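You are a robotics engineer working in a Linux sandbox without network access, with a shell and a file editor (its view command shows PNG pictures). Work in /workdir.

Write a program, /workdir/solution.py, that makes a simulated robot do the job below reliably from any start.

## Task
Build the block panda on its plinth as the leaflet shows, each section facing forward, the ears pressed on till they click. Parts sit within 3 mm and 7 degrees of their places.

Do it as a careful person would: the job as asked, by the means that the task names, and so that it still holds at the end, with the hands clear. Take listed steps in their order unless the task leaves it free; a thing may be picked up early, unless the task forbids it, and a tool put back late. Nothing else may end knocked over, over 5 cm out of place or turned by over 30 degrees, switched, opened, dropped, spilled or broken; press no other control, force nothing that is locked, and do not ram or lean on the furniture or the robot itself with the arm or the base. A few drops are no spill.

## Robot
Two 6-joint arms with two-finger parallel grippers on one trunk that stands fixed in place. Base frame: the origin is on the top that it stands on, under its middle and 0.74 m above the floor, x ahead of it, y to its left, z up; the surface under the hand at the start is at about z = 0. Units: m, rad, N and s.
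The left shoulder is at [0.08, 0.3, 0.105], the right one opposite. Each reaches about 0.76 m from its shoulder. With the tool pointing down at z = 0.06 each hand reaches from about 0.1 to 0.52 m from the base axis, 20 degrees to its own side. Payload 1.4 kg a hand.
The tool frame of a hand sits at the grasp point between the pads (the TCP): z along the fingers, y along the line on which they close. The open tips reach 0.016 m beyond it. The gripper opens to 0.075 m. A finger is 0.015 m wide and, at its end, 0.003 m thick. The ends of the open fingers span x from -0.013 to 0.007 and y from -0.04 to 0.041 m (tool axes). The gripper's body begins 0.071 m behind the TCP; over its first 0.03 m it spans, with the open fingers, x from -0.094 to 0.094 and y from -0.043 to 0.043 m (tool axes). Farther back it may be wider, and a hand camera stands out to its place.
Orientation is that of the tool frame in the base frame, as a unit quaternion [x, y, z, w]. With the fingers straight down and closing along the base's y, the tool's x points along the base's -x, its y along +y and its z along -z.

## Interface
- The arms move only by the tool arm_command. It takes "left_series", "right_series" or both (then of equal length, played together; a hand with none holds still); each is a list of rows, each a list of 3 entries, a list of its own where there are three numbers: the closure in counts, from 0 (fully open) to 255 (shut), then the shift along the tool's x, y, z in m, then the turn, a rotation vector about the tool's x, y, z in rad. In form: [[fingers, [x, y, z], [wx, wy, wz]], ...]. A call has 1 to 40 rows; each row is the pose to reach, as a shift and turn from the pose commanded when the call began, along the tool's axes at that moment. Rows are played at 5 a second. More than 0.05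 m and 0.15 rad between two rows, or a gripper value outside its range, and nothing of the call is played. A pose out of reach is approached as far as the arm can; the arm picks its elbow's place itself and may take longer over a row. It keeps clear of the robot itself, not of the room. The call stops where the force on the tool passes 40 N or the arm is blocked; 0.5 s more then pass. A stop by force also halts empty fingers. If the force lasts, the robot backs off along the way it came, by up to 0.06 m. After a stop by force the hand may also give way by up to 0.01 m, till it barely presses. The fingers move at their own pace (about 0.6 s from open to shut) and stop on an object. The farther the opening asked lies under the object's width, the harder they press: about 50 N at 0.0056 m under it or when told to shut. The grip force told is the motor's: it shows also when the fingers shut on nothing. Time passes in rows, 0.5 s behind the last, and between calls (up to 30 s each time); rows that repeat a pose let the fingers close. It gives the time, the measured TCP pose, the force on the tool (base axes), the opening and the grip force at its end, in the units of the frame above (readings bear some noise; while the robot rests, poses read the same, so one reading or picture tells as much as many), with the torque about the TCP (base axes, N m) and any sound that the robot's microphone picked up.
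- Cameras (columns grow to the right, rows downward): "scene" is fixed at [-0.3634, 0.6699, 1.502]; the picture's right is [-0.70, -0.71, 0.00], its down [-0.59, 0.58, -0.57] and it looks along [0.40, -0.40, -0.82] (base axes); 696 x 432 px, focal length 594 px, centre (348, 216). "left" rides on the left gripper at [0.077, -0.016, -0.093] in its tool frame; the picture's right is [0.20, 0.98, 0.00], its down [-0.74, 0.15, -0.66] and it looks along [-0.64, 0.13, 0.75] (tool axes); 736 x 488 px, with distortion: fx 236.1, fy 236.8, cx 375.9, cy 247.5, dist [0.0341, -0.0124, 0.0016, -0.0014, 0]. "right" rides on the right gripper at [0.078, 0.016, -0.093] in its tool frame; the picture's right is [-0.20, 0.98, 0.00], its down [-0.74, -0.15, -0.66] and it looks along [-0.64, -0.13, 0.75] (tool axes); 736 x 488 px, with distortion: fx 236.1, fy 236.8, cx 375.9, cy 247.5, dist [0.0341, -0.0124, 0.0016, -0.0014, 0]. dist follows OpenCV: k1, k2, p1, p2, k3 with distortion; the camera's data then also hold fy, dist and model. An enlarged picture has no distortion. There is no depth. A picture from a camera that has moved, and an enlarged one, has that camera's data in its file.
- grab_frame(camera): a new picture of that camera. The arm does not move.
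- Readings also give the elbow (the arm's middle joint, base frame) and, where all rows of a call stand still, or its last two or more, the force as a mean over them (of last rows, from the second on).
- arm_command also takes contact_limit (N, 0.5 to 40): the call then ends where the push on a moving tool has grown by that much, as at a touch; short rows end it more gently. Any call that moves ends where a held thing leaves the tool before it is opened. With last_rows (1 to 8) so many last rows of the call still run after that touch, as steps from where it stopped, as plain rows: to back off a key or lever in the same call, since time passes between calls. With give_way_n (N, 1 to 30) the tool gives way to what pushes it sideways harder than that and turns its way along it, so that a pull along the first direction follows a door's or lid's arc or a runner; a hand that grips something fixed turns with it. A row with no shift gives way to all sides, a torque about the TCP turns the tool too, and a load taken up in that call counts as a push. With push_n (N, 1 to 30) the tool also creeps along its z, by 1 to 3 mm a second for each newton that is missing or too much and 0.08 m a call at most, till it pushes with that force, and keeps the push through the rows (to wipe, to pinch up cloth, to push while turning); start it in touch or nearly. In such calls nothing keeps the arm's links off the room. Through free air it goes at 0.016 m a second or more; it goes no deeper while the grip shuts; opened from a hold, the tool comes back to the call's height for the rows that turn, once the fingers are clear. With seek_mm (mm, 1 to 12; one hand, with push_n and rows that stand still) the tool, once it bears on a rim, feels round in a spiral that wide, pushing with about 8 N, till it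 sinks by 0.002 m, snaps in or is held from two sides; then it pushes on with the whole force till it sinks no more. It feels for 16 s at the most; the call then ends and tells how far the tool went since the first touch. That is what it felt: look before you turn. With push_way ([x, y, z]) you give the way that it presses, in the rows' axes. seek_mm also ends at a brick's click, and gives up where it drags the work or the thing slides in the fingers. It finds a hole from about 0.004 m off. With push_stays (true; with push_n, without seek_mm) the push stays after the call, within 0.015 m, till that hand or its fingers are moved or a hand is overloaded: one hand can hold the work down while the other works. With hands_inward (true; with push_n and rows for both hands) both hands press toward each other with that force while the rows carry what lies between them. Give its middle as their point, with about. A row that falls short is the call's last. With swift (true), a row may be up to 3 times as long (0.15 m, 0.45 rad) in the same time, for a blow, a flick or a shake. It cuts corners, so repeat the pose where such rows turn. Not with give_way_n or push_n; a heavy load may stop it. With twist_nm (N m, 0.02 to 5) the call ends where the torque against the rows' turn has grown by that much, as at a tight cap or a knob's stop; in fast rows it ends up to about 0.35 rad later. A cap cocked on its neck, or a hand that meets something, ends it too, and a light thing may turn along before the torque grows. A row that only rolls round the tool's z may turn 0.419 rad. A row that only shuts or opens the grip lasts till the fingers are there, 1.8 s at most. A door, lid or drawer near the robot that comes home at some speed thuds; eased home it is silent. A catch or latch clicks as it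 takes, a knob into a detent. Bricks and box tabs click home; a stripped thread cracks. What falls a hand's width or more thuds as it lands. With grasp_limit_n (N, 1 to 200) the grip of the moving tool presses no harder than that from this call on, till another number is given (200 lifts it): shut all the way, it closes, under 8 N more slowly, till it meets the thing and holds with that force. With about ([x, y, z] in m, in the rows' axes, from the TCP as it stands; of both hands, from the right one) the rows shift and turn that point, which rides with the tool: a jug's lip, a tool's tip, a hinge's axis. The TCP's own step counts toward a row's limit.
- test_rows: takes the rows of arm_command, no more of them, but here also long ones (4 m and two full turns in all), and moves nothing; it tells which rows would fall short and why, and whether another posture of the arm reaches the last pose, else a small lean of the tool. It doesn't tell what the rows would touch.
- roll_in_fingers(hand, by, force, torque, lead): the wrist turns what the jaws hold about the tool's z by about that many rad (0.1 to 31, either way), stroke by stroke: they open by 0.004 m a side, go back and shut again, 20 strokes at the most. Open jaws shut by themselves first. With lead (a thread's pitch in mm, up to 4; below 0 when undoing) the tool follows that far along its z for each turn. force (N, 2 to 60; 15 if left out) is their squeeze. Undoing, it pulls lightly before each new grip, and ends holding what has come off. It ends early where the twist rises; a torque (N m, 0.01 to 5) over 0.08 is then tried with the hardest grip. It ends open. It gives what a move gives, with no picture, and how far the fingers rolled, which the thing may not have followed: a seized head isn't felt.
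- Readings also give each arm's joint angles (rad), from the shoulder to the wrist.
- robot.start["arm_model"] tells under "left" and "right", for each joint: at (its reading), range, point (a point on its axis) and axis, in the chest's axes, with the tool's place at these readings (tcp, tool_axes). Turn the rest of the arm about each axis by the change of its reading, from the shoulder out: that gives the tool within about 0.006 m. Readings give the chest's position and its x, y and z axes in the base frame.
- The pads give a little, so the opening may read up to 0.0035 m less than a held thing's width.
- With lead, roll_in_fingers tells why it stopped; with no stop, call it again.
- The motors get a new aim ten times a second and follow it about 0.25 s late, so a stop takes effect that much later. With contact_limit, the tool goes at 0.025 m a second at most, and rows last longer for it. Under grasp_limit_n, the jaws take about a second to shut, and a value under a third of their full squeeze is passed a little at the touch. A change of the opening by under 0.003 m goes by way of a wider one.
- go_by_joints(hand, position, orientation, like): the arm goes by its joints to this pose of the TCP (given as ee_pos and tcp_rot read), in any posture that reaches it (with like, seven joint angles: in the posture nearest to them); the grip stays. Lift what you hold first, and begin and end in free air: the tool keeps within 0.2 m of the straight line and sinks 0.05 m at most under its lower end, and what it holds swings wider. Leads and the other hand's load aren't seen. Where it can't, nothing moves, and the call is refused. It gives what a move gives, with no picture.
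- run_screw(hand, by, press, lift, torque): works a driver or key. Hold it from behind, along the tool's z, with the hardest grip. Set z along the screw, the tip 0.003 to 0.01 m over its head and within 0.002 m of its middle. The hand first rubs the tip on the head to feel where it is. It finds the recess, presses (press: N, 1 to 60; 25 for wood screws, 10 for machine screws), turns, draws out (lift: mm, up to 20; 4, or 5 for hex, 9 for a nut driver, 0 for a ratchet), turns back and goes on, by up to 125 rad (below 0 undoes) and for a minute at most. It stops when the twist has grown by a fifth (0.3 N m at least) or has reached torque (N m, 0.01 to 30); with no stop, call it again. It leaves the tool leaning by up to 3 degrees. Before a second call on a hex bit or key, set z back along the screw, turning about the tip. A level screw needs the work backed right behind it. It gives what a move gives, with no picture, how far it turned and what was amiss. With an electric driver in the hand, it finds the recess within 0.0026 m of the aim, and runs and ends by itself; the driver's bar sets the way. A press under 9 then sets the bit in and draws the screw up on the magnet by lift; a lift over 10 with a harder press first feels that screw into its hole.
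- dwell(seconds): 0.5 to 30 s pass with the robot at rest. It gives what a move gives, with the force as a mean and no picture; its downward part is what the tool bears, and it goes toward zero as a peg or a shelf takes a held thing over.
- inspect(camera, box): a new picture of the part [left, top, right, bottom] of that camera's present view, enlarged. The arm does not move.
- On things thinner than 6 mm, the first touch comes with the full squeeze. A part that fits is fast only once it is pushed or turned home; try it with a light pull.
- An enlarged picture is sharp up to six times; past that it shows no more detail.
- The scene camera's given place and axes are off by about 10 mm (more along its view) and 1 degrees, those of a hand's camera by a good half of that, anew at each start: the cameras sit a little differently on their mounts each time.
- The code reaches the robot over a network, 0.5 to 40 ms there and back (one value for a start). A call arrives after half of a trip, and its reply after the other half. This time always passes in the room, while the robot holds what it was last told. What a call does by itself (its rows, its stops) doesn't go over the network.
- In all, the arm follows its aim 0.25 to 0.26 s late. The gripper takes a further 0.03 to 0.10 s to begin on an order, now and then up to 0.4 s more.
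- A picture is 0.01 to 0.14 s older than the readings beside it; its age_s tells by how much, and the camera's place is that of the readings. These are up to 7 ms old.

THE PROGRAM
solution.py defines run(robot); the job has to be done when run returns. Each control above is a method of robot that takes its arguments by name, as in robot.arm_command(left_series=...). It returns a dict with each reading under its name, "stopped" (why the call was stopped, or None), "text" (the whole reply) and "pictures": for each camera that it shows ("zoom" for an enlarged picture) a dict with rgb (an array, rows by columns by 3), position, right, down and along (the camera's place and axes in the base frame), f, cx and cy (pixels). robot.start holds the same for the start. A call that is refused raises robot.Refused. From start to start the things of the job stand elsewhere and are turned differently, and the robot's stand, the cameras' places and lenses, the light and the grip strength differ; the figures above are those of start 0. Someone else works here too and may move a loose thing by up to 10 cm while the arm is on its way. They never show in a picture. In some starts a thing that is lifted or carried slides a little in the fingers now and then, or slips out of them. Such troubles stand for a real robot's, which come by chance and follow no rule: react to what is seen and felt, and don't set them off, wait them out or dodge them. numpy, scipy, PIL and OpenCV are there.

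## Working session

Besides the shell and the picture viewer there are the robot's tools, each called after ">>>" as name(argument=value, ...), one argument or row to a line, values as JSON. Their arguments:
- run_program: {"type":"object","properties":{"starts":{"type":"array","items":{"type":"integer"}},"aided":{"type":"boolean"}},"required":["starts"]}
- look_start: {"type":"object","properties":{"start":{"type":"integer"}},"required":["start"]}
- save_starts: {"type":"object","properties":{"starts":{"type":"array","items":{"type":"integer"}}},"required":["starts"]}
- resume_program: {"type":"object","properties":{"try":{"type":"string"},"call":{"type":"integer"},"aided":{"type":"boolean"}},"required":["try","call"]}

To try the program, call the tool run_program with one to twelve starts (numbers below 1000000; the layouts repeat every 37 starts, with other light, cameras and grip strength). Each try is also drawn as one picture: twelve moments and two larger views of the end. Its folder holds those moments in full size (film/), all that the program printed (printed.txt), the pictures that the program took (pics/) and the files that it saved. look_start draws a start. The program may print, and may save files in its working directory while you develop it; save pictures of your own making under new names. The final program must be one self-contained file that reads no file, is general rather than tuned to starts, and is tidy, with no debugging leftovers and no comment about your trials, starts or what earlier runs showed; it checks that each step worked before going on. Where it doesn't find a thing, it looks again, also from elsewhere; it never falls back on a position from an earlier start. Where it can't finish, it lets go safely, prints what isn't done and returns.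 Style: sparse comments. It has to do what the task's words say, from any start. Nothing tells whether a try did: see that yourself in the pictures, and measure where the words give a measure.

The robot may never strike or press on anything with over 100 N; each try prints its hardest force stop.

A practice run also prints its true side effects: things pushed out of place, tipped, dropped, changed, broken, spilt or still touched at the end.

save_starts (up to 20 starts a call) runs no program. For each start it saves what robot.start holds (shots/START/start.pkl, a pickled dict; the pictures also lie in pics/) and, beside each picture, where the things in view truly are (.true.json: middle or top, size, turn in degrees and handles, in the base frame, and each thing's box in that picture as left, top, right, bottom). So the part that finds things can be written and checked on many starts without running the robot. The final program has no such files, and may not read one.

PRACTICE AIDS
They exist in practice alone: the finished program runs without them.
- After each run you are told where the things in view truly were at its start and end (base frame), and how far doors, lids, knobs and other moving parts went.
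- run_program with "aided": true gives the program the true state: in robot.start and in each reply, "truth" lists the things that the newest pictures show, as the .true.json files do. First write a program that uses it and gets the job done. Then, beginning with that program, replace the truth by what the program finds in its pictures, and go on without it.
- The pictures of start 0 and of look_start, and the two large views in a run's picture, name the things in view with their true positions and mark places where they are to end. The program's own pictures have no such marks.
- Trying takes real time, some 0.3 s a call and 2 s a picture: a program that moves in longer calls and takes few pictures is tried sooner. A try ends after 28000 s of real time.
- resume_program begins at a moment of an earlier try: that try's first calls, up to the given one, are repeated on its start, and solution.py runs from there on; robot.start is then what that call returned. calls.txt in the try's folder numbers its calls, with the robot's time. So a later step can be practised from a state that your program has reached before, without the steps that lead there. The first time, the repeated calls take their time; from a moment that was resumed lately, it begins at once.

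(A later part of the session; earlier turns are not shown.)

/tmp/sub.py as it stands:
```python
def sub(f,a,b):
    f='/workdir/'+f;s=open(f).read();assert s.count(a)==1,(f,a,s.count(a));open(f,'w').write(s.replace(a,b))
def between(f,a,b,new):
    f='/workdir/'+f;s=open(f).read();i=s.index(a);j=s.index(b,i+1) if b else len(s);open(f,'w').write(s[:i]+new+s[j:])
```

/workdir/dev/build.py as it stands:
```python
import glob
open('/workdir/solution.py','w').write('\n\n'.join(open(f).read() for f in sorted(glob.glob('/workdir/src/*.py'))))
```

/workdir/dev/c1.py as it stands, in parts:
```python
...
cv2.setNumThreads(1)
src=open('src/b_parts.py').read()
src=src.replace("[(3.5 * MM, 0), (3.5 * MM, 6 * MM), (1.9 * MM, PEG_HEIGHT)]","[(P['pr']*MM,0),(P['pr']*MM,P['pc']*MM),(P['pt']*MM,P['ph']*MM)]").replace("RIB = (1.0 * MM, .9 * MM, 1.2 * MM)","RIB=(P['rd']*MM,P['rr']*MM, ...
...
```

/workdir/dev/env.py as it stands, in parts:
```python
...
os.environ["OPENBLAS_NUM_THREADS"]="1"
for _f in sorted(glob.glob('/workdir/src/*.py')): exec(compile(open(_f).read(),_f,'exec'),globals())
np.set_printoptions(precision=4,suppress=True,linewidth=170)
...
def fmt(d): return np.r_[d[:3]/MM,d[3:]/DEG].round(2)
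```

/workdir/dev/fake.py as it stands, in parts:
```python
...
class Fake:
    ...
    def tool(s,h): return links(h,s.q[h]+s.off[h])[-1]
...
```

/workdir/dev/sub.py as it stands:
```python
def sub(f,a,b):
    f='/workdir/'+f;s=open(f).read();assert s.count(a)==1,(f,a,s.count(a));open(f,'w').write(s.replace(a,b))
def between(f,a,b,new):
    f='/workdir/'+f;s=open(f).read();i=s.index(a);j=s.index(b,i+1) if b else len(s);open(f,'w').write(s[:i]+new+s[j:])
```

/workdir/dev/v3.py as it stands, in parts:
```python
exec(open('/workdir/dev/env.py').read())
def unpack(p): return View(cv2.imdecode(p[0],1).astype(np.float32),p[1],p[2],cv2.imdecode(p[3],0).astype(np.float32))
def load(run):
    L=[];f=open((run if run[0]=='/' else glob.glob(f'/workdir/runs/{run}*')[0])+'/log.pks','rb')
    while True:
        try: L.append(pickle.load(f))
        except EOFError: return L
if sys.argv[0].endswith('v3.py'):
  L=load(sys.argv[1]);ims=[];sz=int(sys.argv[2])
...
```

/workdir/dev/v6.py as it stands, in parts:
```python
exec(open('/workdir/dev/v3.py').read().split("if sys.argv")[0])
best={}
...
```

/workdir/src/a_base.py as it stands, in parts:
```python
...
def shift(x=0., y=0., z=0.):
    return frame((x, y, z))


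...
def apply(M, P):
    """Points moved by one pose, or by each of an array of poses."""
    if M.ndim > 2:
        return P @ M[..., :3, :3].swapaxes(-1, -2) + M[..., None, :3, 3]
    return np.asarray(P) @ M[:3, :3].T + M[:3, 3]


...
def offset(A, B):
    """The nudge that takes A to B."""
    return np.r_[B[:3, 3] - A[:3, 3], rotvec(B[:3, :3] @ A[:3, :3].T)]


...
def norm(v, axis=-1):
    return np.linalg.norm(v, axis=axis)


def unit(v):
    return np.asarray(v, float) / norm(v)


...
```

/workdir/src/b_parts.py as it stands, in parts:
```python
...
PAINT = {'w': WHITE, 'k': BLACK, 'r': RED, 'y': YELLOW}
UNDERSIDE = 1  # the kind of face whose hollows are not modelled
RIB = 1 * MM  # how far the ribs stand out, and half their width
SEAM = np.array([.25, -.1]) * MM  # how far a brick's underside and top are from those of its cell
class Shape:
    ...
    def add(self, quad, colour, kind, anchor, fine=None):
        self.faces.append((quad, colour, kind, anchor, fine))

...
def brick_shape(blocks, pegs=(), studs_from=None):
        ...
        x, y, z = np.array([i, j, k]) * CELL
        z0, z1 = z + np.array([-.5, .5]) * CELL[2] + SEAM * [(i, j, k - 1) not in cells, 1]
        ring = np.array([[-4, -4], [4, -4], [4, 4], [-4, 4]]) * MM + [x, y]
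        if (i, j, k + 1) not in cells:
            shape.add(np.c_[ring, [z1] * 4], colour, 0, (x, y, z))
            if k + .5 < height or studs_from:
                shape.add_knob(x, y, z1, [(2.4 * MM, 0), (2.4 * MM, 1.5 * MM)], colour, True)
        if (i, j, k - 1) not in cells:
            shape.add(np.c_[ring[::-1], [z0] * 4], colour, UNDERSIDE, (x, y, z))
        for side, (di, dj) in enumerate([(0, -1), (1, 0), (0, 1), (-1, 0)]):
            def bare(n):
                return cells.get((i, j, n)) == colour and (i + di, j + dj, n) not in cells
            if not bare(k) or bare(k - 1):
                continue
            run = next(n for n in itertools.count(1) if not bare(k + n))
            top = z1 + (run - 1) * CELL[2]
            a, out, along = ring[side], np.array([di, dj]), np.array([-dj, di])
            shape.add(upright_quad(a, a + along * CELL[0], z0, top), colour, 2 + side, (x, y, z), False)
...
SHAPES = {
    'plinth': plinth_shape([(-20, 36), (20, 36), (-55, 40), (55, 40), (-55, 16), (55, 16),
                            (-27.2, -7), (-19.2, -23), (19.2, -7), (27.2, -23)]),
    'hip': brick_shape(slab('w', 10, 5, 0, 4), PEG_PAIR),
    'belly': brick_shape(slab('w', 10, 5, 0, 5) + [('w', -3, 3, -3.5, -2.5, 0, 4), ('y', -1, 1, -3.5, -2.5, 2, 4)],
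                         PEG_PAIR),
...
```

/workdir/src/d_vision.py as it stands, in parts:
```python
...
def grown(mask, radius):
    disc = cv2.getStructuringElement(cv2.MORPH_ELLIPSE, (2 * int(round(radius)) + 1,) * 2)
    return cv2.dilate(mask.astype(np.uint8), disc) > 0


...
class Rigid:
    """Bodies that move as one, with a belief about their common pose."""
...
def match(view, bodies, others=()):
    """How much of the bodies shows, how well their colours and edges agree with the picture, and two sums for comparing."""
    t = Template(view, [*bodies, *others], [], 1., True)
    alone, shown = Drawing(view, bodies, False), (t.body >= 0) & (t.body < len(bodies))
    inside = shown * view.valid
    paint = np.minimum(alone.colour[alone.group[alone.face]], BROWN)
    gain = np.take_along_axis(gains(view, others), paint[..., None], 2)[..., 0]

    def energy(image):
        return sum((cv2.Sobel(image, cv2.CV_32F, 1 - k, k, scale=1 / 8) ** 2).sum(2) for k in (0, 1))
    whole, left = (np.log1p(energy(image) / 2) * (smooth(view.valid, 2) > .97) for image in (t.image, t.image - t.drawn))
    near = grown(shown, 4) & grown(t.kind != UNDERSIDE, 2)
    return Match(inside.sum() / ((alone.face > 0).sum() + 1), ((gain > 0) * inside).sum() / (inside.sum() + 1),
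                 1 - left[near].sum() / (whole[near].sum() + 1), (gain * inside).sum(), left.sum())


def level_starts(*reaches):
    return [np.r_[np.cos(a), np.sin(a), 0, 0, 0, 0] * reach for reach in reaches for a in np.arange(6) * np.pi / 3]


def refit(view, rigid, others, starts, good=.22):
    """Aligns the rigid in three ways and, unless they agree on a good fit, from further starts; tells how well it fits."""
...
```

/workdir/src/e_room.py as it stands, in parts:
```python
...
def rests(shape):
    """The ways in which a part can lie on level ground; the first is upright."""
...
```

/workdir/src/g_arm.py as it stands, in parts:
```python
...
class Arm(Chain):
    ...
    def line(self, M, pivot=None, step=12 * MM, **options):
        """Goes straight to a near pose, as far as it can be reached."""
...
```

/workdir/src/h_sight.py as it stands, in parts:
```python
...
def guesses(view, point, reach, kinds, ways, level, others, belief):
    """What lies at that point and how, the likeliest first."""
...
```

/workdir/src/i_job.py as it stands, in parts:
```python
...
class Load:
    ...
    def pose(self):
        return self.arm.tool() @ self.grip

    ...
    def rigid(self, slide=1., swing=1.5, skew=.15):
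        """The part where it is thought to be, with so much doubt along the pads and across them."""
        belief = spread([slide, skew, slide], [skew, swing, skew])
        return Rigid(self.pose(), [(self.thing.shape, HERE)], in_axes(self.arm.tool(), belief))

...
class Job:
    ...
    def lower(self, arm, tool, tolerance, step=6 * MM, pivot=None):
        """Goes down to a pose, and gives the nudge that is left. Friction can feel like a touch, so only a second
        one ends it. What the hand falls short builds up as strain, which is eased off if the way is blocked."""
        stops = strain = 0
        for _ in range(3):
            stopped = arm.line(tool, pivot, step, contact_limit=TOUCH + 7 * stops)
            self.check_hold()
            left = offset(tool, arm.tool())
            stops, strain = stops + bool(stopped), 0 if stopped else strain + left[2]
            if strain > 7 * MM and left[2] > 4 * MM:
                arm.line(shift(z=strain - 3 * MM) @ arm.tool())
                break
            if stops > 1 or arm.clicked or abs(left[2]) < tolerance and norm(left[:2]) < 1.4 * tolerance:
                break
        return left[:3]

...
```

```bash
cd /workdir; cp -r src /tmp/src_024; cat > /tmp/e.py <<'E'
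exec(open('/workdir/dev/sub.py').read())
sub('src/b_parts.py','UNDERSIDE = 1  # the kind of face whose hollows are not modelled','UNDERSIDE, GROOVE = 1, 27  # kinds of face that are modelled only roughly')
sub('src/b_parts.py','''            shape.add(np.c_[ring[::-1], [z0] * 4], colour, UNDERSIDE, (x, y, z))
''','''            shape.add(np.c_[ring[::-1], [z0] * 4], colour, UNDERSIDE, (x, y, z), False)
            ends = [cells.get((i + d, j, k)) != colour for d in (-1, 1, 1, -1)]
            groove = ring - np.sign(ring - [x, y]) * np.c_[ends, [1] * 4] * WALL
            shape.add(np.c_[groove[::-1], [z0] * 4], colour, GROOVE, (x, y, z), True)
            for n in np.flatnonzero([ends[0], 1, ends[2], 1]):
                shape.add(np.c_[[ring[n], ring[n - 1], groove[n - 1], groove[n]], [z0] * 4], colour, UNDERSIDE, (x, y, z), True)
''')
sub('src/b_parts.py','RIB = 1 * MM ','WALL = 1.5 * MM\nRIB = 1 * MM ')
sub('src/d_vision.py','grown(t.kind != UNDERSIDE, 2)','grown(~np.isin(t.kind, (UNDERSIDE, GROOVE)), 2)')
E
python /tmp/e.py
cat > dev/t24.py <<'E'
import sys
src=open('/workdir/dev/v3.py').read().split("if sys.argv")[0]
env=open('/workdir/dev/env.py').read().replace('/workdir/src',sys.argv[1]);exec(env);exec(src.split('\n',1)[1])
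ims=[]
for run in ['024_start3','024_start7','024_start18','024_start19']:
    for n,l in enumerate(load(run)):
        if l[0]=='refit':
            k,M=l[2][0];e=l[1][2][:3,3]-M[:3,3]
            if k=='plinth' or -unit(e)@M[:3,2]<.3 or l[3]>1: continue
            v=unpack(l[1]);r=Rigid(l[4],[(SHAPES[k],HERE)],l[6]);t=time.time();m=refit(v,r,[(SHAPES[a],B) for a,B in l[2][l[3]:] if a],level_starts(6*MM))
            print(run[4:],n,'refit',k,'%.2f'%m.edges,fmt(offset(l[5],r.pose)).round(1),'%.1fs'%(time.time()-t),flush=True)
        elif l[0]=='guess' and l[5] and l[5][0][2][2,2]<-.5 and l[5][0][3][0]>.8 and l[5][0][3][2]>.15 and l[5][0][1] not in ('foot','ear'):
            v=unpack(l[1]);p,reach,kinds=l[2];G=guesses(v,p,reach,kinds,lambda s:rests(s)[1:],apply(l[5][0][2],SHAPES[l[5][0][1]].corners)[:,2].min().clip(0,.009),[(SHAPES[a],B) for a,B in l[3] if a],l[4])
            print(run[4:],n,'guess',[(g.kind,round(g.match.edges,2).item(),round(g.score-G[0].score),g.rigid.pose[2,1:3].round(1).tolist()) for g in G[:3]],flush=True)
E
python dev/t24.py /tmp/src_024 > /tmp/a.txt 2>&1 & python dev/t24.py /workdir/src > /tmp/b.txt 2>&1; wait; paste -d'\n' /tmp/a.txt /tmp/b.txt | cut -c1-170 | head -120
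```

```text
start3 32 guess [('hip', 0.20999999344348907, 0, [-0.0, -1.0]), ('hip', 0.17000000178813934, -522, [-0.1, -1.0]), ('belly', -0.05999999865889549, -2383, [-0.1, 0.0])]
start3 32 guess [('hip', 0.20999999344348907, 0, [-0.0, -1.0]), ('hip', 0.18000000715255737, -355, [-0.1, -1.0]), ('belly', -0.05999999865889549, -2164, [-0.1, 0.0])]
start3 38 guess [('arm', 0.30000001192092896, 0, [0.3, -1.0]), ('arm', 0.17000000178813934, -1325, [-1.0, 0.3]), ('arm', 0.20000000298023224, -1616, [1.0, -0.2])]
start3 38 guess [('arm', 0.28999999165534973, 0, [0.3, -1.0]), ('arm', 0.17000000178813934, -1232, [-1.0, 0.3]), ('arm', 0.2199999988079071, -1567, [1.0, -0.2])]
start3 40 guess [('leg', 0.41999998688697815, 0, [-0.0, -1.0]), ('leg', 0.28999999165534973, -1190, [-0.1, -1.0]), ('arm', 0.17000000178813934, -2140, [-0.0, -0.1])]
start3 40 guess [('leg', 0.4000000059604645, 0, [-0.0, -1.0]), ('leg', 0.27000001072883606, -1278, [-0.1, -1.0]), ('arm', 0.18000000715255737, -1932, [-0.0, -0.1])]
start3 44 guess [('leg', 0.4300000071525574, 0, [0.0, -1.0]), ('leg', 0.4300000071525574, -29, [-0.0, -1.0]), ('leg', 0.009999999776482582, -2964, [-0.1, -1.0])]
start3 44 guess [('leg', 0.41999998688697815, 0, [0.0, -1.0]), ('leg', 0.4099999964237213, -143, [-0.0, -1.0]), ('leg', 0.17000000178813934, -1679, [-0.1, -1.0])]
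start3 81 guess [('leg', 0.46000000834465027, 0, [-0.1, -1.0]), ('leg', 0.44999998807907104, -79, [0.1, -1.0]), ('leg', 0.15000000596046448, -2661, [1.0, -0.1])]
start3 81 guess [('leg', 0.44999998807907104, 0, [0.1, -1.0]), ('leg', 0.4399999976158142, -26, [-0.1, -1.0]), ('leg', 0.12999999523162842, -2679, [-1.0, 0.1])]
start3 102 refit hip 0.01 [-0.   0.   0.   0.1 -0.1  0. ] 2.2s
start3 102 refit hip -0.08 [11.6  8.  -1.4  4.2 -3.4  0.1] 2.4s
start3 105 guess [('hip', 0.2800000011920929, 0, [0.4, -0.9]), ('hip', 0.2800000011920929, -119, [-0.4, -0.9]), ('belly', 0.05000000074505806, -3826, [-0.7, -0.7])]
start3 105 guess [('hip', 0.5199999809265137, 0, [0.4, -0.9]), ('hip', 0.05000000074505806, -14672, [-0.0, -1.0]), ('belly', 0.05000000074505806, -15498, [0.4, -0.9])]
start3 107 refit hip 0.36 [0. 0. 0. 0. 0. 0.] 0.5s
start3 107 refit hip 0.51 [ 0.3  0.4 -0.6 -0.3  0.  -0.3] 0.4s
start3 108 refit hip 0.40 [ 0. -0. -0. -0. -0. -0.] 0.5s
start3 108 refit hip 0.51 [ 0.2  0.3 -0.4 -0.3 -0.2 -0.4] 0.4s
start3 109 refit hip 0.26 [-0. -0.  0.  0.  0.  0.] 0.3s
start3 109 refit hip 0.32 [ 0.   0.2  0.  -0.2 -0.1 -0.4] 0.4s
start3 110 refit hip 0.26 [ 0.  0. -0. -0. -0. -0.] 0.4s
start3 110 refit hip 0.32 [ 0.   0.1  0.2 -0.3 -0.2 -0.3] 0.4s
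start7 26 guess [('leg', 0.6200000047683716, 0, [0.0, -1.0]), ('leg', 0.6200000047683716, -60, [-0.0, -1.0]), ('arm', 0.05000000074505806, -6543, [-0.0, 0.0])]
start7 26 guess [('leg', 0.6200000047683716, 0, [0.0, -1.0]), ('leg', 0.6200000047683716, -51, [-0.0, -1.0]), ('arm', 0.05000000074505806, -6476, [-0.0, 0.0])]
start7 42 guess [('shoulder', 0.1899999976158142, 0, [-0.0, -1.0]), ('shoulder', 0.14000000059604645, -130, [1.0, -0.3]), ('shoulder', 0.20999999344348907, -203, [0.5, -0
start7 42 guess [('shoulder', 0.1899999976158142, 0, [-0.0, -1.0]), ('shoulder', 0.20000000298023224, -402, [0.4, -0.9]), ('shoulder', 0.10999999940395355, -803, [1.0, -0
start7 46 guess [('shoulder', 0.07000000029802322, 0, [-1.0, 0.3]), ('shoulder', 0.10999999940395355, -710, [0.5, -0.8]), ('shoulder', 0.10000000149011612, -1140, [1.0, -
start7 46 guess [('shoulder', 0.05999999865889549, 0, [-1.0, 0.3]), ('shoulder', 0.10000000149011612, -908, [0.5, -0.8]), ('shoulder', 0.10000000149011612, -1084, [1.0, -
start7 91 guess [('leg', 0.41999998688697815, 0, [0.0, -1.0]), ('arm', -0.05999999865889549, -5697, [-1.0, 0.2]), ('arm', -0.019999999552965164, -5942, [0.9, -0.4])]
start7 91 guess [('leg', 0.4300000071525574, 0, [0.0, -1.0]), ('arm', -0.05999999865889549, -5879, [-1.0, 0.2]), ('arm', -0.019999999552965164, -6124, [0.9, -0.4])]
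start7 93 guess [('leg', 0.5, 0, [0.0, -1.0]), ('leg', 0.44999998807907104, -388, [-0.1, -1.0]), ('leg', 0.10999999940395355, -2529, [-1.0, -0.0])]
start7 93 guess [('leg', 0.5, 0, [0.0, -1.0]), ('leg', 0.4399999976158142, -304, [-0.1, -1.0]), ('leg', 0.10999999940395355, -2098, [-1.0, -0.0])]
start7 115 refit head 0.09 [ 0. -0. -0. -0.  0. -0.] 1.6s
start7 115 refit head 0.28 [-0.1  0.1  0.2  0.8 -0.2  0.3] 0.5s
start7 116 refit head 0.09 [ 0. -0. -0.  0.  0.  0.] 1.7s
start7 116 refit head 0.28 [-0.1  0.1  0.2  0.8 -0.2  0.3] 0.5s
start7 117 refit head 0.25 [-0. -0. -0. -0. -0.  0.] 0.3s
start7 117 refit head 0.40 [-0.3 -0.2 -0.5 -0.2 -0.2  0.1] 0.5s
start7 118 refit head 0.25 [ 0.  0.  0.  0.  0. -0.] 0.4s
start7 118 refit head 0.40 [-0.3 -0.2 -0.5 -0.2 -0.3  0. ] 0.5s
start7 119 refit head 0.25 [ 0. -0. -0.  0.  0.  0.] 0.4s
start7 119 refit head 0.44 [-0.3 -0.2 -0.8 -0.2 -0.3  0.1] 0.5s
start7 122 guess [('head', 0.17000000178813934, 0, [0.3, -0.9]), ('head', 0.17000000178813934, -14, [-0.3, -0.9]), ('eyes', 0.1599999964237213, -440, [-0.3, -0.9])]
start7 122 guess [('head', 0.4300000071525574, 0, [-0.3, -0.9]), ('head', 0.4300000071525574, -18, [0.3, -0.9]), ('eyes', 0.3700000047683716, -1318, [-0.3, -0.9])]
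start7 126 guess [('head', 0.23999999463558197, 0, [0.3, -0.9]), ('head', 0.23999999463558197, -267, [-0.3, -0.9]), ('snout', 0.15000000596046448, -3475, [0.3, -0.9])]
start7 126 guess [('head', 0.38999998569488525, 0, [0.3, -0.9]), ('head', 0.38999998569488525, -205, [-0.3, -0.9]), ('snout', 0.15000000596046448, -11965, [0.4, -0.9])]
start7 130 guess [('head', 0.27000001072883606, 0, [0.4, -0.9]), ('head', 0.25999999046325684, -272, [-0.4, -0.9]), ('eyes', 0.12999999523162842, -2504, [0.5, -0.9])]
start7 130 guess [('head', 0.41999998688697815, 0, [0.3, -0.9]), ('head', 0.41999998688697815, -168, [-0.3, -0.9]), ('snout', 0.23000000417232513, -15311, [0.3, -0.9])]
start7 134 guess [('head', 0.3100000023841858, 0, [0.3, -0.9]), ('head', 0.30000001192092896, -167, [-0.4, -0.9]), ('eyes', 0.20999999344348907, -2032, [-0.4, -0.9])]
start7 134 guess [('head', 0.47999998927116394, 0, [0.3, -0.9]), ('head', 0.4699999988079071, -97, [-0.3, -0.9]), ('eyes', 0.23999999463558197, -5541, [-0.3, -1.0])]
start7 136 guess [('head', 0.4099999964237213, 0, [0.3, -0.9]), ('head', 0.4099999964237213, -396, [-0.3, -0.9]), ('snout', 0.20000000298023224, -4446, [0.5, -0.9])]
start7 136 guess [('head', 0.49000000953674316, 0, [0.3, -0.9]), ('head', 0.49000000953674316, -392, [-0.3, -0.9]), ('snout', 0.20000000298023224, -10137, [0.5, -0.9])]
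start7 139 guess [('head', 0.33000001311302185, 0, [0.3, -0.9]), ('snout', 0.12999999523162842, -4658, [0.5, -0.9]), ('eyes', 0.07000000029802322, -5755, [1.0, -0.1])]
start7 139 guess [('head', 0.44999998807907104, 0, [0.3, -0.9]), ('snout', 0.12999999523162842, -13959, [0.5, -0.9]), ('eyes', 0.07000000029802322, -15353, [1.0, -0.1])]
start7 142 refit head 0.26 [-0. -0. -0.  0.  0. -0.] 0.4s
start7 142 refit head 0.42 [-0.3 -0.4 -0.9 -0.3  0.1  0.1] 2.2s
start7 143 refit head 0.27 [ 0.  0. -0.  0.  0.  0.] 0.3s
start7 143 refit head 0.40 [-0.2 -0.3 -0.5 -0.   0.  -0.1] 0.4s
start7 144 refit head 0.27 [ 0. -0. -0. -0. -0.  0.] 0.3s
start7 144 refit head 0.40 [-0.2 -0.3 -0.5 -0.  -0.  -0.1] 0.5s
start7 145 refit head 0.27 [-0. -0.  0.  0. -0.  0.] 0.3s
start7 145 refit head 0.43 [ 0.1 -0.8 -0.3  0.6 -0.3  0.3] 0.4s
start7 146 refit head 0.27 [ 0. -0. -0.  0. -0. -0.] 0.4s
start7 146 refit head 0.43 [ 0.2 -0.9 -0.3  0.8 -0.3  0.2] 0.4s
start7 183 guess [('leg', 0.46000000834465027, 0, [-0.0, -1.0]), ('leg', 0.46000000834465027, -40, [0.0, -1.0]), ('leg', 0.11999999731779099, -2997, [0.1, -0.9])]
start7 183 guess [('leg', 0.4699999988079071, 0, [0.0, -1.0]), ('leg', 0.44999998807907104, -147, [-0.0, -1.0]), ('leg', 0.20999999344348907, -2082, [0.1, -1.0])]
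start18 20 guess [('leg', 0.38999998569488525, 0, [-0.0, -1.0]), ('leg', 0.27000001072883606, -1166, [-0.0, -1.0]), ('arm', 0.07999999821186066, -3335, [0.2, 0.0])]
start18 20 guess [('leg', 0.3700000047683716, 0, [-0.0, -1.0]), ('leg', 0.25, -1175, [-0.1, -1.0]), ('arm', 0.07000000029802322, -3289, [0.2, 0.0])]
start18 36 guess [('leg', 0.6299999952316284, 0, [0.0, -1.0]), ('leg', 0.6000000238418579, -283, [-0.0, -1.0]), ('leg', 0.23999999463558197, -4419, [-0.0, -0.3])]
start18 36 guess [('leg', 0.5899999737739563, 0, [-0.0, -1.0]), ('leg', 0.5600000023841858, -224, [-0.0, -1.0]), ('leg', 0.25, -3796, [0.0, -0.3])]
start18 73 refit shoulder 0.53 [ 0.  0.  0.  0.  0. -0.] 0.4s
start18 73 refit shoulder 0.55 [-0.1 -0.1  0.   0.  -0.   0.1] 0.5s
start18 74 refit shoulder 0.42 [-0. -0. -0. -0.  0. -0.] 1.5s
start18 74 refit shoulder 0.49 [-0.  -0.1  0.3  0.1 -0.1 -0. ] 0.5s
start18 75 refit shoulder 0.32 [ 0.  0. -0. -0. -0.  0.] 1.6s
start18 75 refit shoulder 0.47 [-0.1 -0.   0.3 -0.2 -0.5  0. ] 0.5s
start18 78 guess [('shoulder', 0.28999999165534973, 0, [-0.0, -1.0]), ('shoulder', 0.2800000011920929, -74, [0.0, -1.0]), ('shoulder', 0.03999999910593033, -4182, [0.4, -
start18 78 guess [('shoulder', 0.44999998807907104, 0, [0.0, -1.0]), ('shoulder', 0.14000000059604645, -9848, [-0.5, -0.9]), ('shoulder', 0.05999999865889549, -12978, [0.
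start18 83 refit shoulder 0.40 [ 0. -0.  0.  0.  0. -0.] 0.6s
start18 83 refit shoulder 0.53 [-0.1 -0.   0.4 -0.3 -0.5  0. ] 0.6s
start18 84 refit shoulder 0.42 [-0.  0. -0. -0.  0.  0.] 2.1s
start18 84 refit shoulder 0.54 [-0.1 -0.   0.3  0.  -0.2  0. ] 0.7s
start18 85 refit shoulder 0.44 [ 0. -0. -0.  0.  0. -0.] 0.4s
start18 85 refit shoulder 0.46 [-0.  -0.2  0.   0.  -0.  -0. ] 0.4s
start18 93 guess [('shoulder', 0.15000000596046448, 0, [-0.0, -1.0]), ('shoulder', 0.1599999964237213, -53, [0.0, -1.0]), ('shoulder', 0.019999999552965164, -1388, [-1.0,
start18 93 guess [('shoulder', 0.15000000596046448, 0, [-0.0, -1.0]), ('shoulder', 0.14000000059604645, -110, [0.0, -1.0]), ('shoulder', 0.05000000074505806, -2209, [-0.3
start18 125 refit scarf 0.35 [-0.  0.  0. -0. -0.  0.] 0.2s
start18 125 refit scarf 0.47 [ 0.  -0.  -0.  -0.1  0.  -0.3] 0.3s
start18 126 refit scarf 0.43 [ 0. -0. -0. -0.  0. -0.] 0.2s
start18 126 refit scarf 0.58 [ 0.   0.  -0.1 -0.3  0.3 -0.1] 0.3s
start18 127 refit scarf 0.36 [ 0.  0.  0.  0. -0.  0.] 0.3s
start18 127 refit scarf 0.54 [-0.1 -0.2 -0.4 -0.1  0.2 -0. ] 0.4s
start18 130 guess [('scarf', 0.38999998569488525, 0, [0.3, -0.9]), ('scarf', 0.25999999046325684, -4179, [-0.4, -0.9]), ('scarf', 0.009999999776482582, -6509, [0.7, -0.1]
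start18 130 guess [('scarf', 0.5699999928474426, 0, [0.3, -0.9]), ('scarf', 0.41999998688697815, -5124, [-0.3, -0.9]), ('scarf', 0.009999999776482582, -14494, [0.7, -0.1]
start18 135 refit scarf 0.40 [ 0.  0. -0.  0. -0.  0.] 0.4s
start18 135 refit scarf 0.47 [ 0.1 -0.  -0.  -0.1 -0.1 -0.1] 0.4s
start18 140 guess [('scarf', 0.3700000047683716, 0, [0.3, -1.0]), ('scarf', 0.1599999964237213, -5009, [-0.3, -0.9]), ('scarf', -0.019999999552965164, -7113, [-0.1, -1.0]
start18 140 guess [('scarf', 0.5400000214576721, 0, [0.3, -0.9]), ('scarf', 0.3700000047683716, -5189, [-0.3, -0.9]), ('scarf', -0.05000000074505806, -16639, [-0.1, -1.0]
start18 142 refit scarf 0.36 [-0.  0.  0. -0. -0. -0.] 0.3s
start18 142 refit scarf 0.49 [ 0.1 -0.  -0.2  0.   0.  -0. ] 0.4s
start18 143 refit scarf 0.39 [-0. -0.  0. -0.  0. -0.] 0.4s
start18 143 refit scarf 0.49 [-0.2  0.1  0.1 -0.1 -0.1  0. ] 0.4s
start18 144 refit scarf 0.33 [-0. -0.  0. -0.  0.  0.] 0.4s
start18 144 refit scarf 0.37 [-0.1 -0.2  0.2 -0.2 -0.  -0.1] 0.4s
start19 18 guess [('arm', 0.2199999988079071, 0, [0.0, -1.0]), ('shoulder', -0.25999999046325684, -1474, [1.0, -0.3]), ('shoulder', -0.15000000596046448, -2327, [-0.3, -0
start19 18 guess [('arm', 0.20999999344348907, 0, [0.0, -1.0]), ('shoulder', -0.2800000011920929, -1645, [1.0, -0.2]), ('shoulder', -0.1599999964237213, -2321, [-0.4, -0.
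start19 30 guess [('leg', 0.5799999833106995, 0, [-0.0, -1.0]), ('leg', 0.5600000023841858, -183, [0.0, -1.0]), ('leg', 0.2800000011920929, -5177, [-0.0, -0.7])]
start19 30 guess [('leg', 0.5899999737739563, 0, [-0.0, -1.0]), ('leg', 0.5299999713897705, -557, [-0.0, -1.0]), ('leg', 0.2800000011920929, -5193, [-0.0, -0.7])]
start19 41 guess [('head', 0.3199999928474426, 0, [0.0, -1.0]), ('snout', 0.019999999552965164, -3857, [0.3, -1.0]), ('head', 0.07000000029802322, -4489, [-0.3, -1.0])]
start19 41 guess [('head', 0.3100000023841858, 0, [0.0, -1.0]), ('head', 0.3199999928474426, -244, [-0.0, -1.0]), ('snout', 0.019999999552965164, -3896, [0.3, -1.0])]
start19 51 guess [('leg', 0.44999998807907104, 0, [-0.0, -1.0]), ('leg', 0.3499999940395355, -822, [-0.1, -1.0]), ('leg', 0.18000000715255737, -2654, [-0.1, -0.1])]
start19 51 guess [('leg', 0.4000000059604645, 0, [-0.0, -1.0]), ('leg', 0.3499999940395355, -127, [-0.1, -1.0]), ('leg', 0.18000000715255737, -1926, [-0.1, -0.0])]
start19 109 refit snout 0.08 [ 0. -0.  0. -0.  0.  0.] 1.1s
start19 109 refit snout 0.32 [-1.6 -0.2  0.1 -0.1  0.2  0.1] 1.3s
start19 110 refit snout 0.08 [-0. -0.  0.  0. -0. -0.] 0.9s
start19 110 refit snout 0.32 [-1.6 -0.2  0.2 -0.1  0.2  0.2] 1.3s
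start19 111 refit snout 0.26 [-0. -0. -0. -0.  0.  0.] 1.1s
start19 111 refit snout 0.45 [ 0.1  0.1 -0.3 -0.3 -0.  -0.1] 0.5s
start19 112 refit snout 0.26 [-0. -0.  0.  0.  0.  0.] 1.8s
start19 112 refit snout 0.46 [ 0.1  0.1 -0.3 -0.3 -0.  -0.1] 0.7s
```

```bash
cd /workdir; for s in 4 7; do grep -h -B1 -A3 "^ see" runs/023_start$s/detail.txt | grep -v refit | cut -c1-150 | sed -n 1,45p; done
```

```text
 see 5.8s hip [-5.   1.7 26.2  0.2  0.3  0.5] own [-0.  -0.2 -0.  -0. ]
  play l 3 {'contact_limit': 20} err [ 1.2  1.3  0.6 -0.1 -0.   0.1] F [0. 1. 0.] gap 39.6  
  play l 2 {'contact_limit': 20} err [ 0.1 -1.1 -0.  -0.1  0.  -0.1] F [-4.  2. -1.] gap 39.6  
 see 2.8s hip [ 1.  -0.1 12.8 -0.1 -0.  -0.1] own [0. 0. 0. 0.]
  play l 7 {'contact_limit': 12} err [-0.3 -0.7 13.  -0.1  0.  -0.1] F [-3.  4. -1.] gap 39.6 STOP stopped in row 4 (left hand): the force on the tool
  play l 6 {'contact_limit': 19} err [ 0.1 -0.1 11.5 -0.4 -0.4  0.2] F [-1.  2.  3.] gap 39.6 STOP stopped in row 6 (left hand): the force on the tool
 see 3.1s hip [ 1.5 -0.3  9.9  0.4 -0.5  0. ] own [-0.  0.  0. -0.]
  play l 2  err [-0.  -0.4 -0.3 -0.1  0.1 -0. ] F [-3.  2. -0.] gap 39.6  
  play l 2 {'contact_limit': 20} err [-0.1 -0.2 -0.8  0.   0.1  0. ] F [-3.  1. -1.] gap 39.6  
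 see 3.6s hip [ 0.6 -1.1 11.7 -0.2  0.2 -0. ] own [-0.  0.  0.  0.]
  play l 6 {'contact_limit': 12} err [-0.7  0.5  2.9  0.   0.5 -0. ] F [ 3. -2.  7.] gap 39.6  
 see 2.9s hip [-0.6 -0.4  0.9 -0.4 -0.1  0.1] own [-0. -0.  0. -0.]
  play l 3  err [-1.1 -0.6 -0.1 -0.2 -0.1 -0. ] F [ 1. -1.  2.] gap 49.6  
  play l 5  err [ 1.5  0.3 -3.   0.1 -0.5  0. ] F [-1.  1. -1.] gap 49.6  
 see 2.5s hip [-0.1 -0.3  0.7  0.  -0.3  0. ] own [-0. -0.  0.  0.]
STATE call 142 built 2 t 280 241
PLAN 0.1s ('belly', 'right', True, 0, 48, 'tilt', 18, 18)
  play l 25  err [ 1.5 -0.3  1.   0.3  0.5 -0.4] F [2. 3. 3.] gap 49.6  
--
 see 13.3s belly [ 4.9  0.6 23.   0.7  3.3 -0.6] own [-0.3 -0.5 -0.1  0.1]
  play r 2 {'contact_limit': 20} err [-0.   0.2 -1.1  0.3  0.   0. ] F [-3. -2. -3.] gap 47.4  
 see 2.9s belly [-1.6 -0.4 12.7  0.2  0.5  0.1] own [-0.3 -0.4 -0.1  0.1]
  play r 2 {'contact_limit': 20} err [-0.1  1.2  0.6 -0.  -0.1  0.2] F [-3. -2. -2.] gap 47.4  
  play r 2 {'contact_limit': 20} err [-0.2 -0.6 -1.2 -0.1  0.2 -0. ] F [-2. -1. -2.] gap 47.4  
 see 3.7s belly [ 0.9 -1.2 11.8 -0.2 -0.2  0.2] own [-0.1  0.1  0.   0. ]
  play r 2 {'contact_limit': 20} err [ 0.   0.2 -0.1  0.1 -0.1 -0.2] F [ 1.  1. -1.] gap 47.4  
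 see 4.8s belly [-0.4  0.1 13.   0.   0.  -0.3] own [-0.2 -0.2 -0.   0.1]
  play r 7 {'contact_limit': 12} err [-0.3  0.2  2.8  0.   0.1 -0. ] F [3. 2. 5.] gap 47.4  
 see 3.4s belly [ 0.6 -0.1  0.6 -0.1  0.2 -0.1] own [-0.   0.1  0.1 -0. ]
  play r 3  err [-0.2 -0.2 -1.5  0.1  0.1 -0. ] F [-3. -2. -0.] gap 57.3  
  play r 5  err [ 1.1  0.8  0.2  0.1 -0.2 -0. ] F [-2. -3. -2.] gap 57.3  
 see 2.2s belly [ 0.6  0.   0.5 -0.   0.5 -0.3] own [0.  0.4 0.  0. ]
STATE call 165 built 3 t 287 328
PLAN 0.2s ('arm', 'left', True, 0, 32, 'tilt', 24, 24)
  play r 21  err [ 1.2 -0.2 -1.   0.1  0.2  0.5] F [ 1. -1.  2.] gap 57.3  
--
 see 3.7s arm [-15.   -1.6  26.2  -0.3   0.3  -0.1] own [ 0.1  0.   0.  -0. ]
  play l 3 {'contact_limit': 20} err [ 0.6 -1.3 -0.2 -0.2  0.2  0.1] F [-3.  2. -1.] gap 31.4  
  play l 2 {'contact_limit': 20} err [-0.9  0.2 -2.1  0.4  0.3  0.1] F [ 0. -0.  0.] gap 31.4  
 see 2.7s arm [-1.  -0.8 11.5 -0.2  0.4  0.2] own [ 0. -0.  0. -0.]
  play l 6 {'contact_limit': 12} err [ 0.3  0.6  3.2 -0.2 -0.3  0.2] F [-5.  4.  3.] gap 31.4  
 see 2.6s arm [ 0.2 -0.3  0.7  0.4 -0.2  0.2] own [ 0. -0. -0. -0.]
  play l 3  err [ 1.   0.4  0.5 -0.1 -0.1  0.1] F [0. 0. 1.] gap 41.4  
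  play l 5  err [-0.  -1.1 -3.1  0.   0.  -0.1] F [-1.  1. -1.] gap 41.4  
 see 3.2s arm [ 0.  -0.2  0.9  0.2 -0.4  1.2] own [-0.  -0.  -0.1  0. ]
 see 8.6s hip [ 2.6  0.1 24.6 -0.5  0.2 -0.2] own [-0. -0. -0. -0.]
  play l 2 {'contact_limit': 20} err [-1.4  0.3  0.2  0.1  0.2  0. ] F [-1.  0.  0.] gap 39.4  
  play l 2 {'contact_limit': 20} err [ 0.6 -0.2  0.1  0.2  0.2 -0.1] F [-2.  1. -1.] gap 39.4  
 see 3.7s hip [-0.2 -0.5 13.3  0.3 -0.1  0. ] own [-0.  0. -0. -0.]
  play l 7 {'contact_limit': 12} err [-0.3  0.3  2.9 -0.   0.   0.1] F [-0.  0.  2.] gap 39.4 STOP stopped in row 7 (left hand): the force on the tool
 see 3.3s hip [-0.4  0.2  0.3  0.   0.1 -0. ] own [-0.  0. -0. -0.]
  play l 3  err [0. 0. 0. 0. 0. 0.] F [-0. -0.  0.] gap 49.4  
  play l 5  err [-0.2 -0.4 -0.6  0.  -0.  -0.1] F [ 0.  1. -1.] gap 49.4  
 see 3.0s hip [-0.6  0.   0.1  0.   0.3 -0. ] own [-0. -0. -0. -0.]
STATE call 109 built 2 t 196 85
PLAN 0.1s ('belly', 'left', True, 0, 48, 'tilt', 18, 18)
  play l 26  err [ 0.3  0.7  0.9 -0.   0.1  0.2] F [-1.  1.  1.] gap 57.5  
--
 see 2.9s belly [-1.1 -0.6 23.  -0.4 -0.1  0.2] own [-0. -0. -0.  0.]
  play l 2 {'contact_limit': 20} err [-0.3  0.8 -0.2 -0.   0.1  0.1] F [-1.  0.  0.] gap 47.5  
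 see 3.5s belly [ 0.8 -0.5 13.9 -0.   0.1  0. ] own [-0.1 -0.3  0.  -0. ]
  play l 7 {'contact_limit': 12} err [ 0.6  0.   3.4  0.  -0.2 -0.2] F [-3. -0.  0.] gap 47.5 STOP stopped in row 7 (left hand): the force on the tool
 see 11.4s belly [ 0.2 -0.2  0.3 -0.3  0.1 -0.3] own [-0.  -0.5  0.1  0.2]
  play l 3  err [-0.4 -0.7  0.   0.   0.1  0. ] F [ 2. -0.  2.] gap 57.5  
  play l 5  err [ 1.3  0.2 -0.7 -0.  -0.1  0. ] F [ 1. -0. -1.] gap 57.5  
 see 3.6s belly [ 0.4 -0.3  0.1 -0.3  0.2 -0.2] own [ 0.  -0.5  0.1  0. ]
STATE call 128 built 3 t 242 85
PLAN 0.4s ('arm', 'left', True, 0, 32, 'tilt', 0, 0)
  play l 30  err [-0.6 -0.8  0.8 -0.4 -0.2  0.1] F [ 2. -0.  1.] gap 40.5  
--
 see 4.0s arm [-12.    0.4  25.5  -0.3  -1.2  -0.4] own [-0.   0.4 -0.   0.1]
  play l 3 {'contact_limit': 20} err [ 0.5  0.3 -0.2  0.4 -0.2 -0.1] F [ 1. -2. -1.] gap 31.3  
 see 4.2s arm [ 0.2 -0.4 13.  -0.  -0.5 -0.1] own [-0.   0.4  0.2  0. ]
  play l 7 {'contact_limit': 12} err [-0.4  1.   1.5 -0.3 -0.2  0. ] F [-0. -3. 10.] gap 31.3  
 see 2.6s arm [ 0.7 -0.  -0.6 -0.4  0.3 -0.1] own [-0.   0.5  0.1  0. ]
  play l 3  err [-0.5  0.2  0.1  0.1 -0.1 -0.1] F [-1.  1.  0.] gap 41.3  
  play l 4  err [ 0.9 -0.2 -2.9 -0.1  0.7 -0. ] F [ 1. -1. -1.] gap 41.3  
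 see 5.4s arm [ 0.5  0.1 -0.5 -0.3  0.5  0.1] own [-0.   0.4  0.2  0.1]
STATE call 147 built 4 t 279 85
PLAN 0.4s ('arm', 'left', True, 0, 32, 'tilt', 0, 0)
  play l 11  err [-0.4  1.2  2.2  0.  -0.4  0.4] F [-6.  3. -1.] gap 41.3  
--
 see 5.0s arm [ 8.1 -0.2 27.1  0.4  0.6  0.4] own [-0.1  0.3 -0.2  0.1]
  play l 3 {'contact_limit': 20} err [ 0.  -0.5 -0.4 -0.2  0.3 -0.2] F [1. 1. 1.] gap 31.3  
 see 3.0s arm [-0.8  0.1 12.8  0.4  0.  -0.2] own [-0.1  0.4 -0.3  0.1]
  play l 7 {'contact_limit': 12} err [ 0.  -0.8  8.9 -0.   0.2 -0.1] F [-2.  1.  0.] gap 31.3 STOP stopped in row 5 (left hand): the force on the tool
  play l 4 {'contact_limit': 19} err [-0.1 -0.2  1.9  0.  -0.1  0. ] F [ 1. -0.  8.] gap 31.3  
 see 2.6s arm [-0.8 -0.3 -0.1 -0.2 -0.2 -0.1] own [-0.2  0.4 -0.3  0.1]
  play l 3  err [ 0.8  0.1 -1.  -0.   0.1 -0. ] F [1. 0. 2.] gap 41.3  
  play l 4  err [-0.3  0.4 -2.6  0.  -0.1  0.1] F [-0. -1.  1.] gap 41.3  
```

```bash
cd /workdir; cat > /tmp/e.py <<'E'
exec(open('/workdir/dev/sub.py').read())
sub('src/i_job.py','''            if strain > 7 * MM and left[2] > 4 * MM:
                arm.line(shift(z=strain - 3 * MM) @ arm.tool())
                break
            if stops > 1 or arm.clicked or abs(left[2]) < tolerance and norm(left[:2]) < 1.4 * tolerance:
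                break
''','''            blocked = stops > 1 or strain > 7 * MM and left[2] > 4 * MM
            if blocked or arm.clicked or abs(left[2]) < tolerance and norm(left[:2]) < 1.4 * tolerance:
                break
        if min(strain, left[2]) > 4 * MM:
            arm.line(shift(z=strain - 2.5 * MM) @ arm.tool())
''')
E
python /tmp/e.py; python dev/build.py; wc solution.py; python -c "
import ast;ast.parse(open('solution.py').read())"; python -m pyflakes solution.py 2>&1 | head; cp solution.py /tmp/sol_a.py; cat > dev/f4.py <<'E'
exec(open('/workdir/dev/env.py').read());exec(open('/workdir/dev/fake.py').read())
import importlib.util;sp=importlib.util.spec_from_file_location('sol','/workdir/solution.py');sol=importlib.util.module_from_spec(sp);sp.loader.exec_module(sol)
st=int(sys.argv[1]);R=Fake(st,int(sys.argv[2]) if sys.argv[2:] else 0);t0=time.time();sol.run(R);print(R.t,R.calls,time.time()-t0)
E
(timeout 560 python dev/f4.py 18 2>&1 | head -20 &) ; timeout 560 python dev/f4.py 19 2>&1 | head -20; sleep 20
```

```text
  2662  17113 132444 solution.py
python3.13: No module named pyflakes
The panda is built.
414.8999999999884 350 195.83365273475647
The panda is built.
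446.59999999998684 353 196.95228838920593
```

```bash
cd /workdir; ls runs/024_start3 | grep -v state; ls runs/024_start3/film | head -40 | tr '\n' ' '; ls runs/024_start3/pics | head -5; ls runs/024_start3/pics | wc -l; du -sh runs; df -h /workdir | tail -1; head -c 600 runs/024_start3/calls.txt
```

```text
calls.txt
detail.txt
end.pkl
film
film.png
log.pks
pics
printed.txt
solution.py
00_0s.png 01_27s.png 02_57s.png 03_97s.png 04_129s.png 05_167s.png 06_214s.png 07_269s.png 08_349s.png 09_461s.png 10_571s.png 11_668s.png 000_left.json
000_left.png
000_right.json
000_right.png
000_scene.json
286
5.5G	runs
/dev/vda        252G  7.6G   74G  10% /
1 3.1 s arm_command
2 5.1 s arm_command
3 5.1 s inspect
4 5.2 s grab_frame
5 5.4 s inspect
6 7.8 s arm_command
7 7.9 s inspect
8 7.9 s grab_frame
9 8.1 s inspect
10 10.8 s arm_command
11 10.8 s inspect
12 11.1 s grab_frame
13 11.3 s inspect
14 15.7 s arm_command
15 20.9 s arm_command
16 22.6 s arm_command
17 22.6 s inspect
18 22.7 s grab_frame
19 22.9 s inspect
20 26.6 s arm_command
21 26.6 s inspect
22 26.6 s grab_frame
23 26.8 s inspect
24 32.7 s arm_command
25 34.5 s arm_command
26 34.5 s inspect
27 34.7 s grab_frame
28 35.0 s inspect
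29 38.6 s arm_command
30 38.6 s grab_frame
31 38.8 s ins
```

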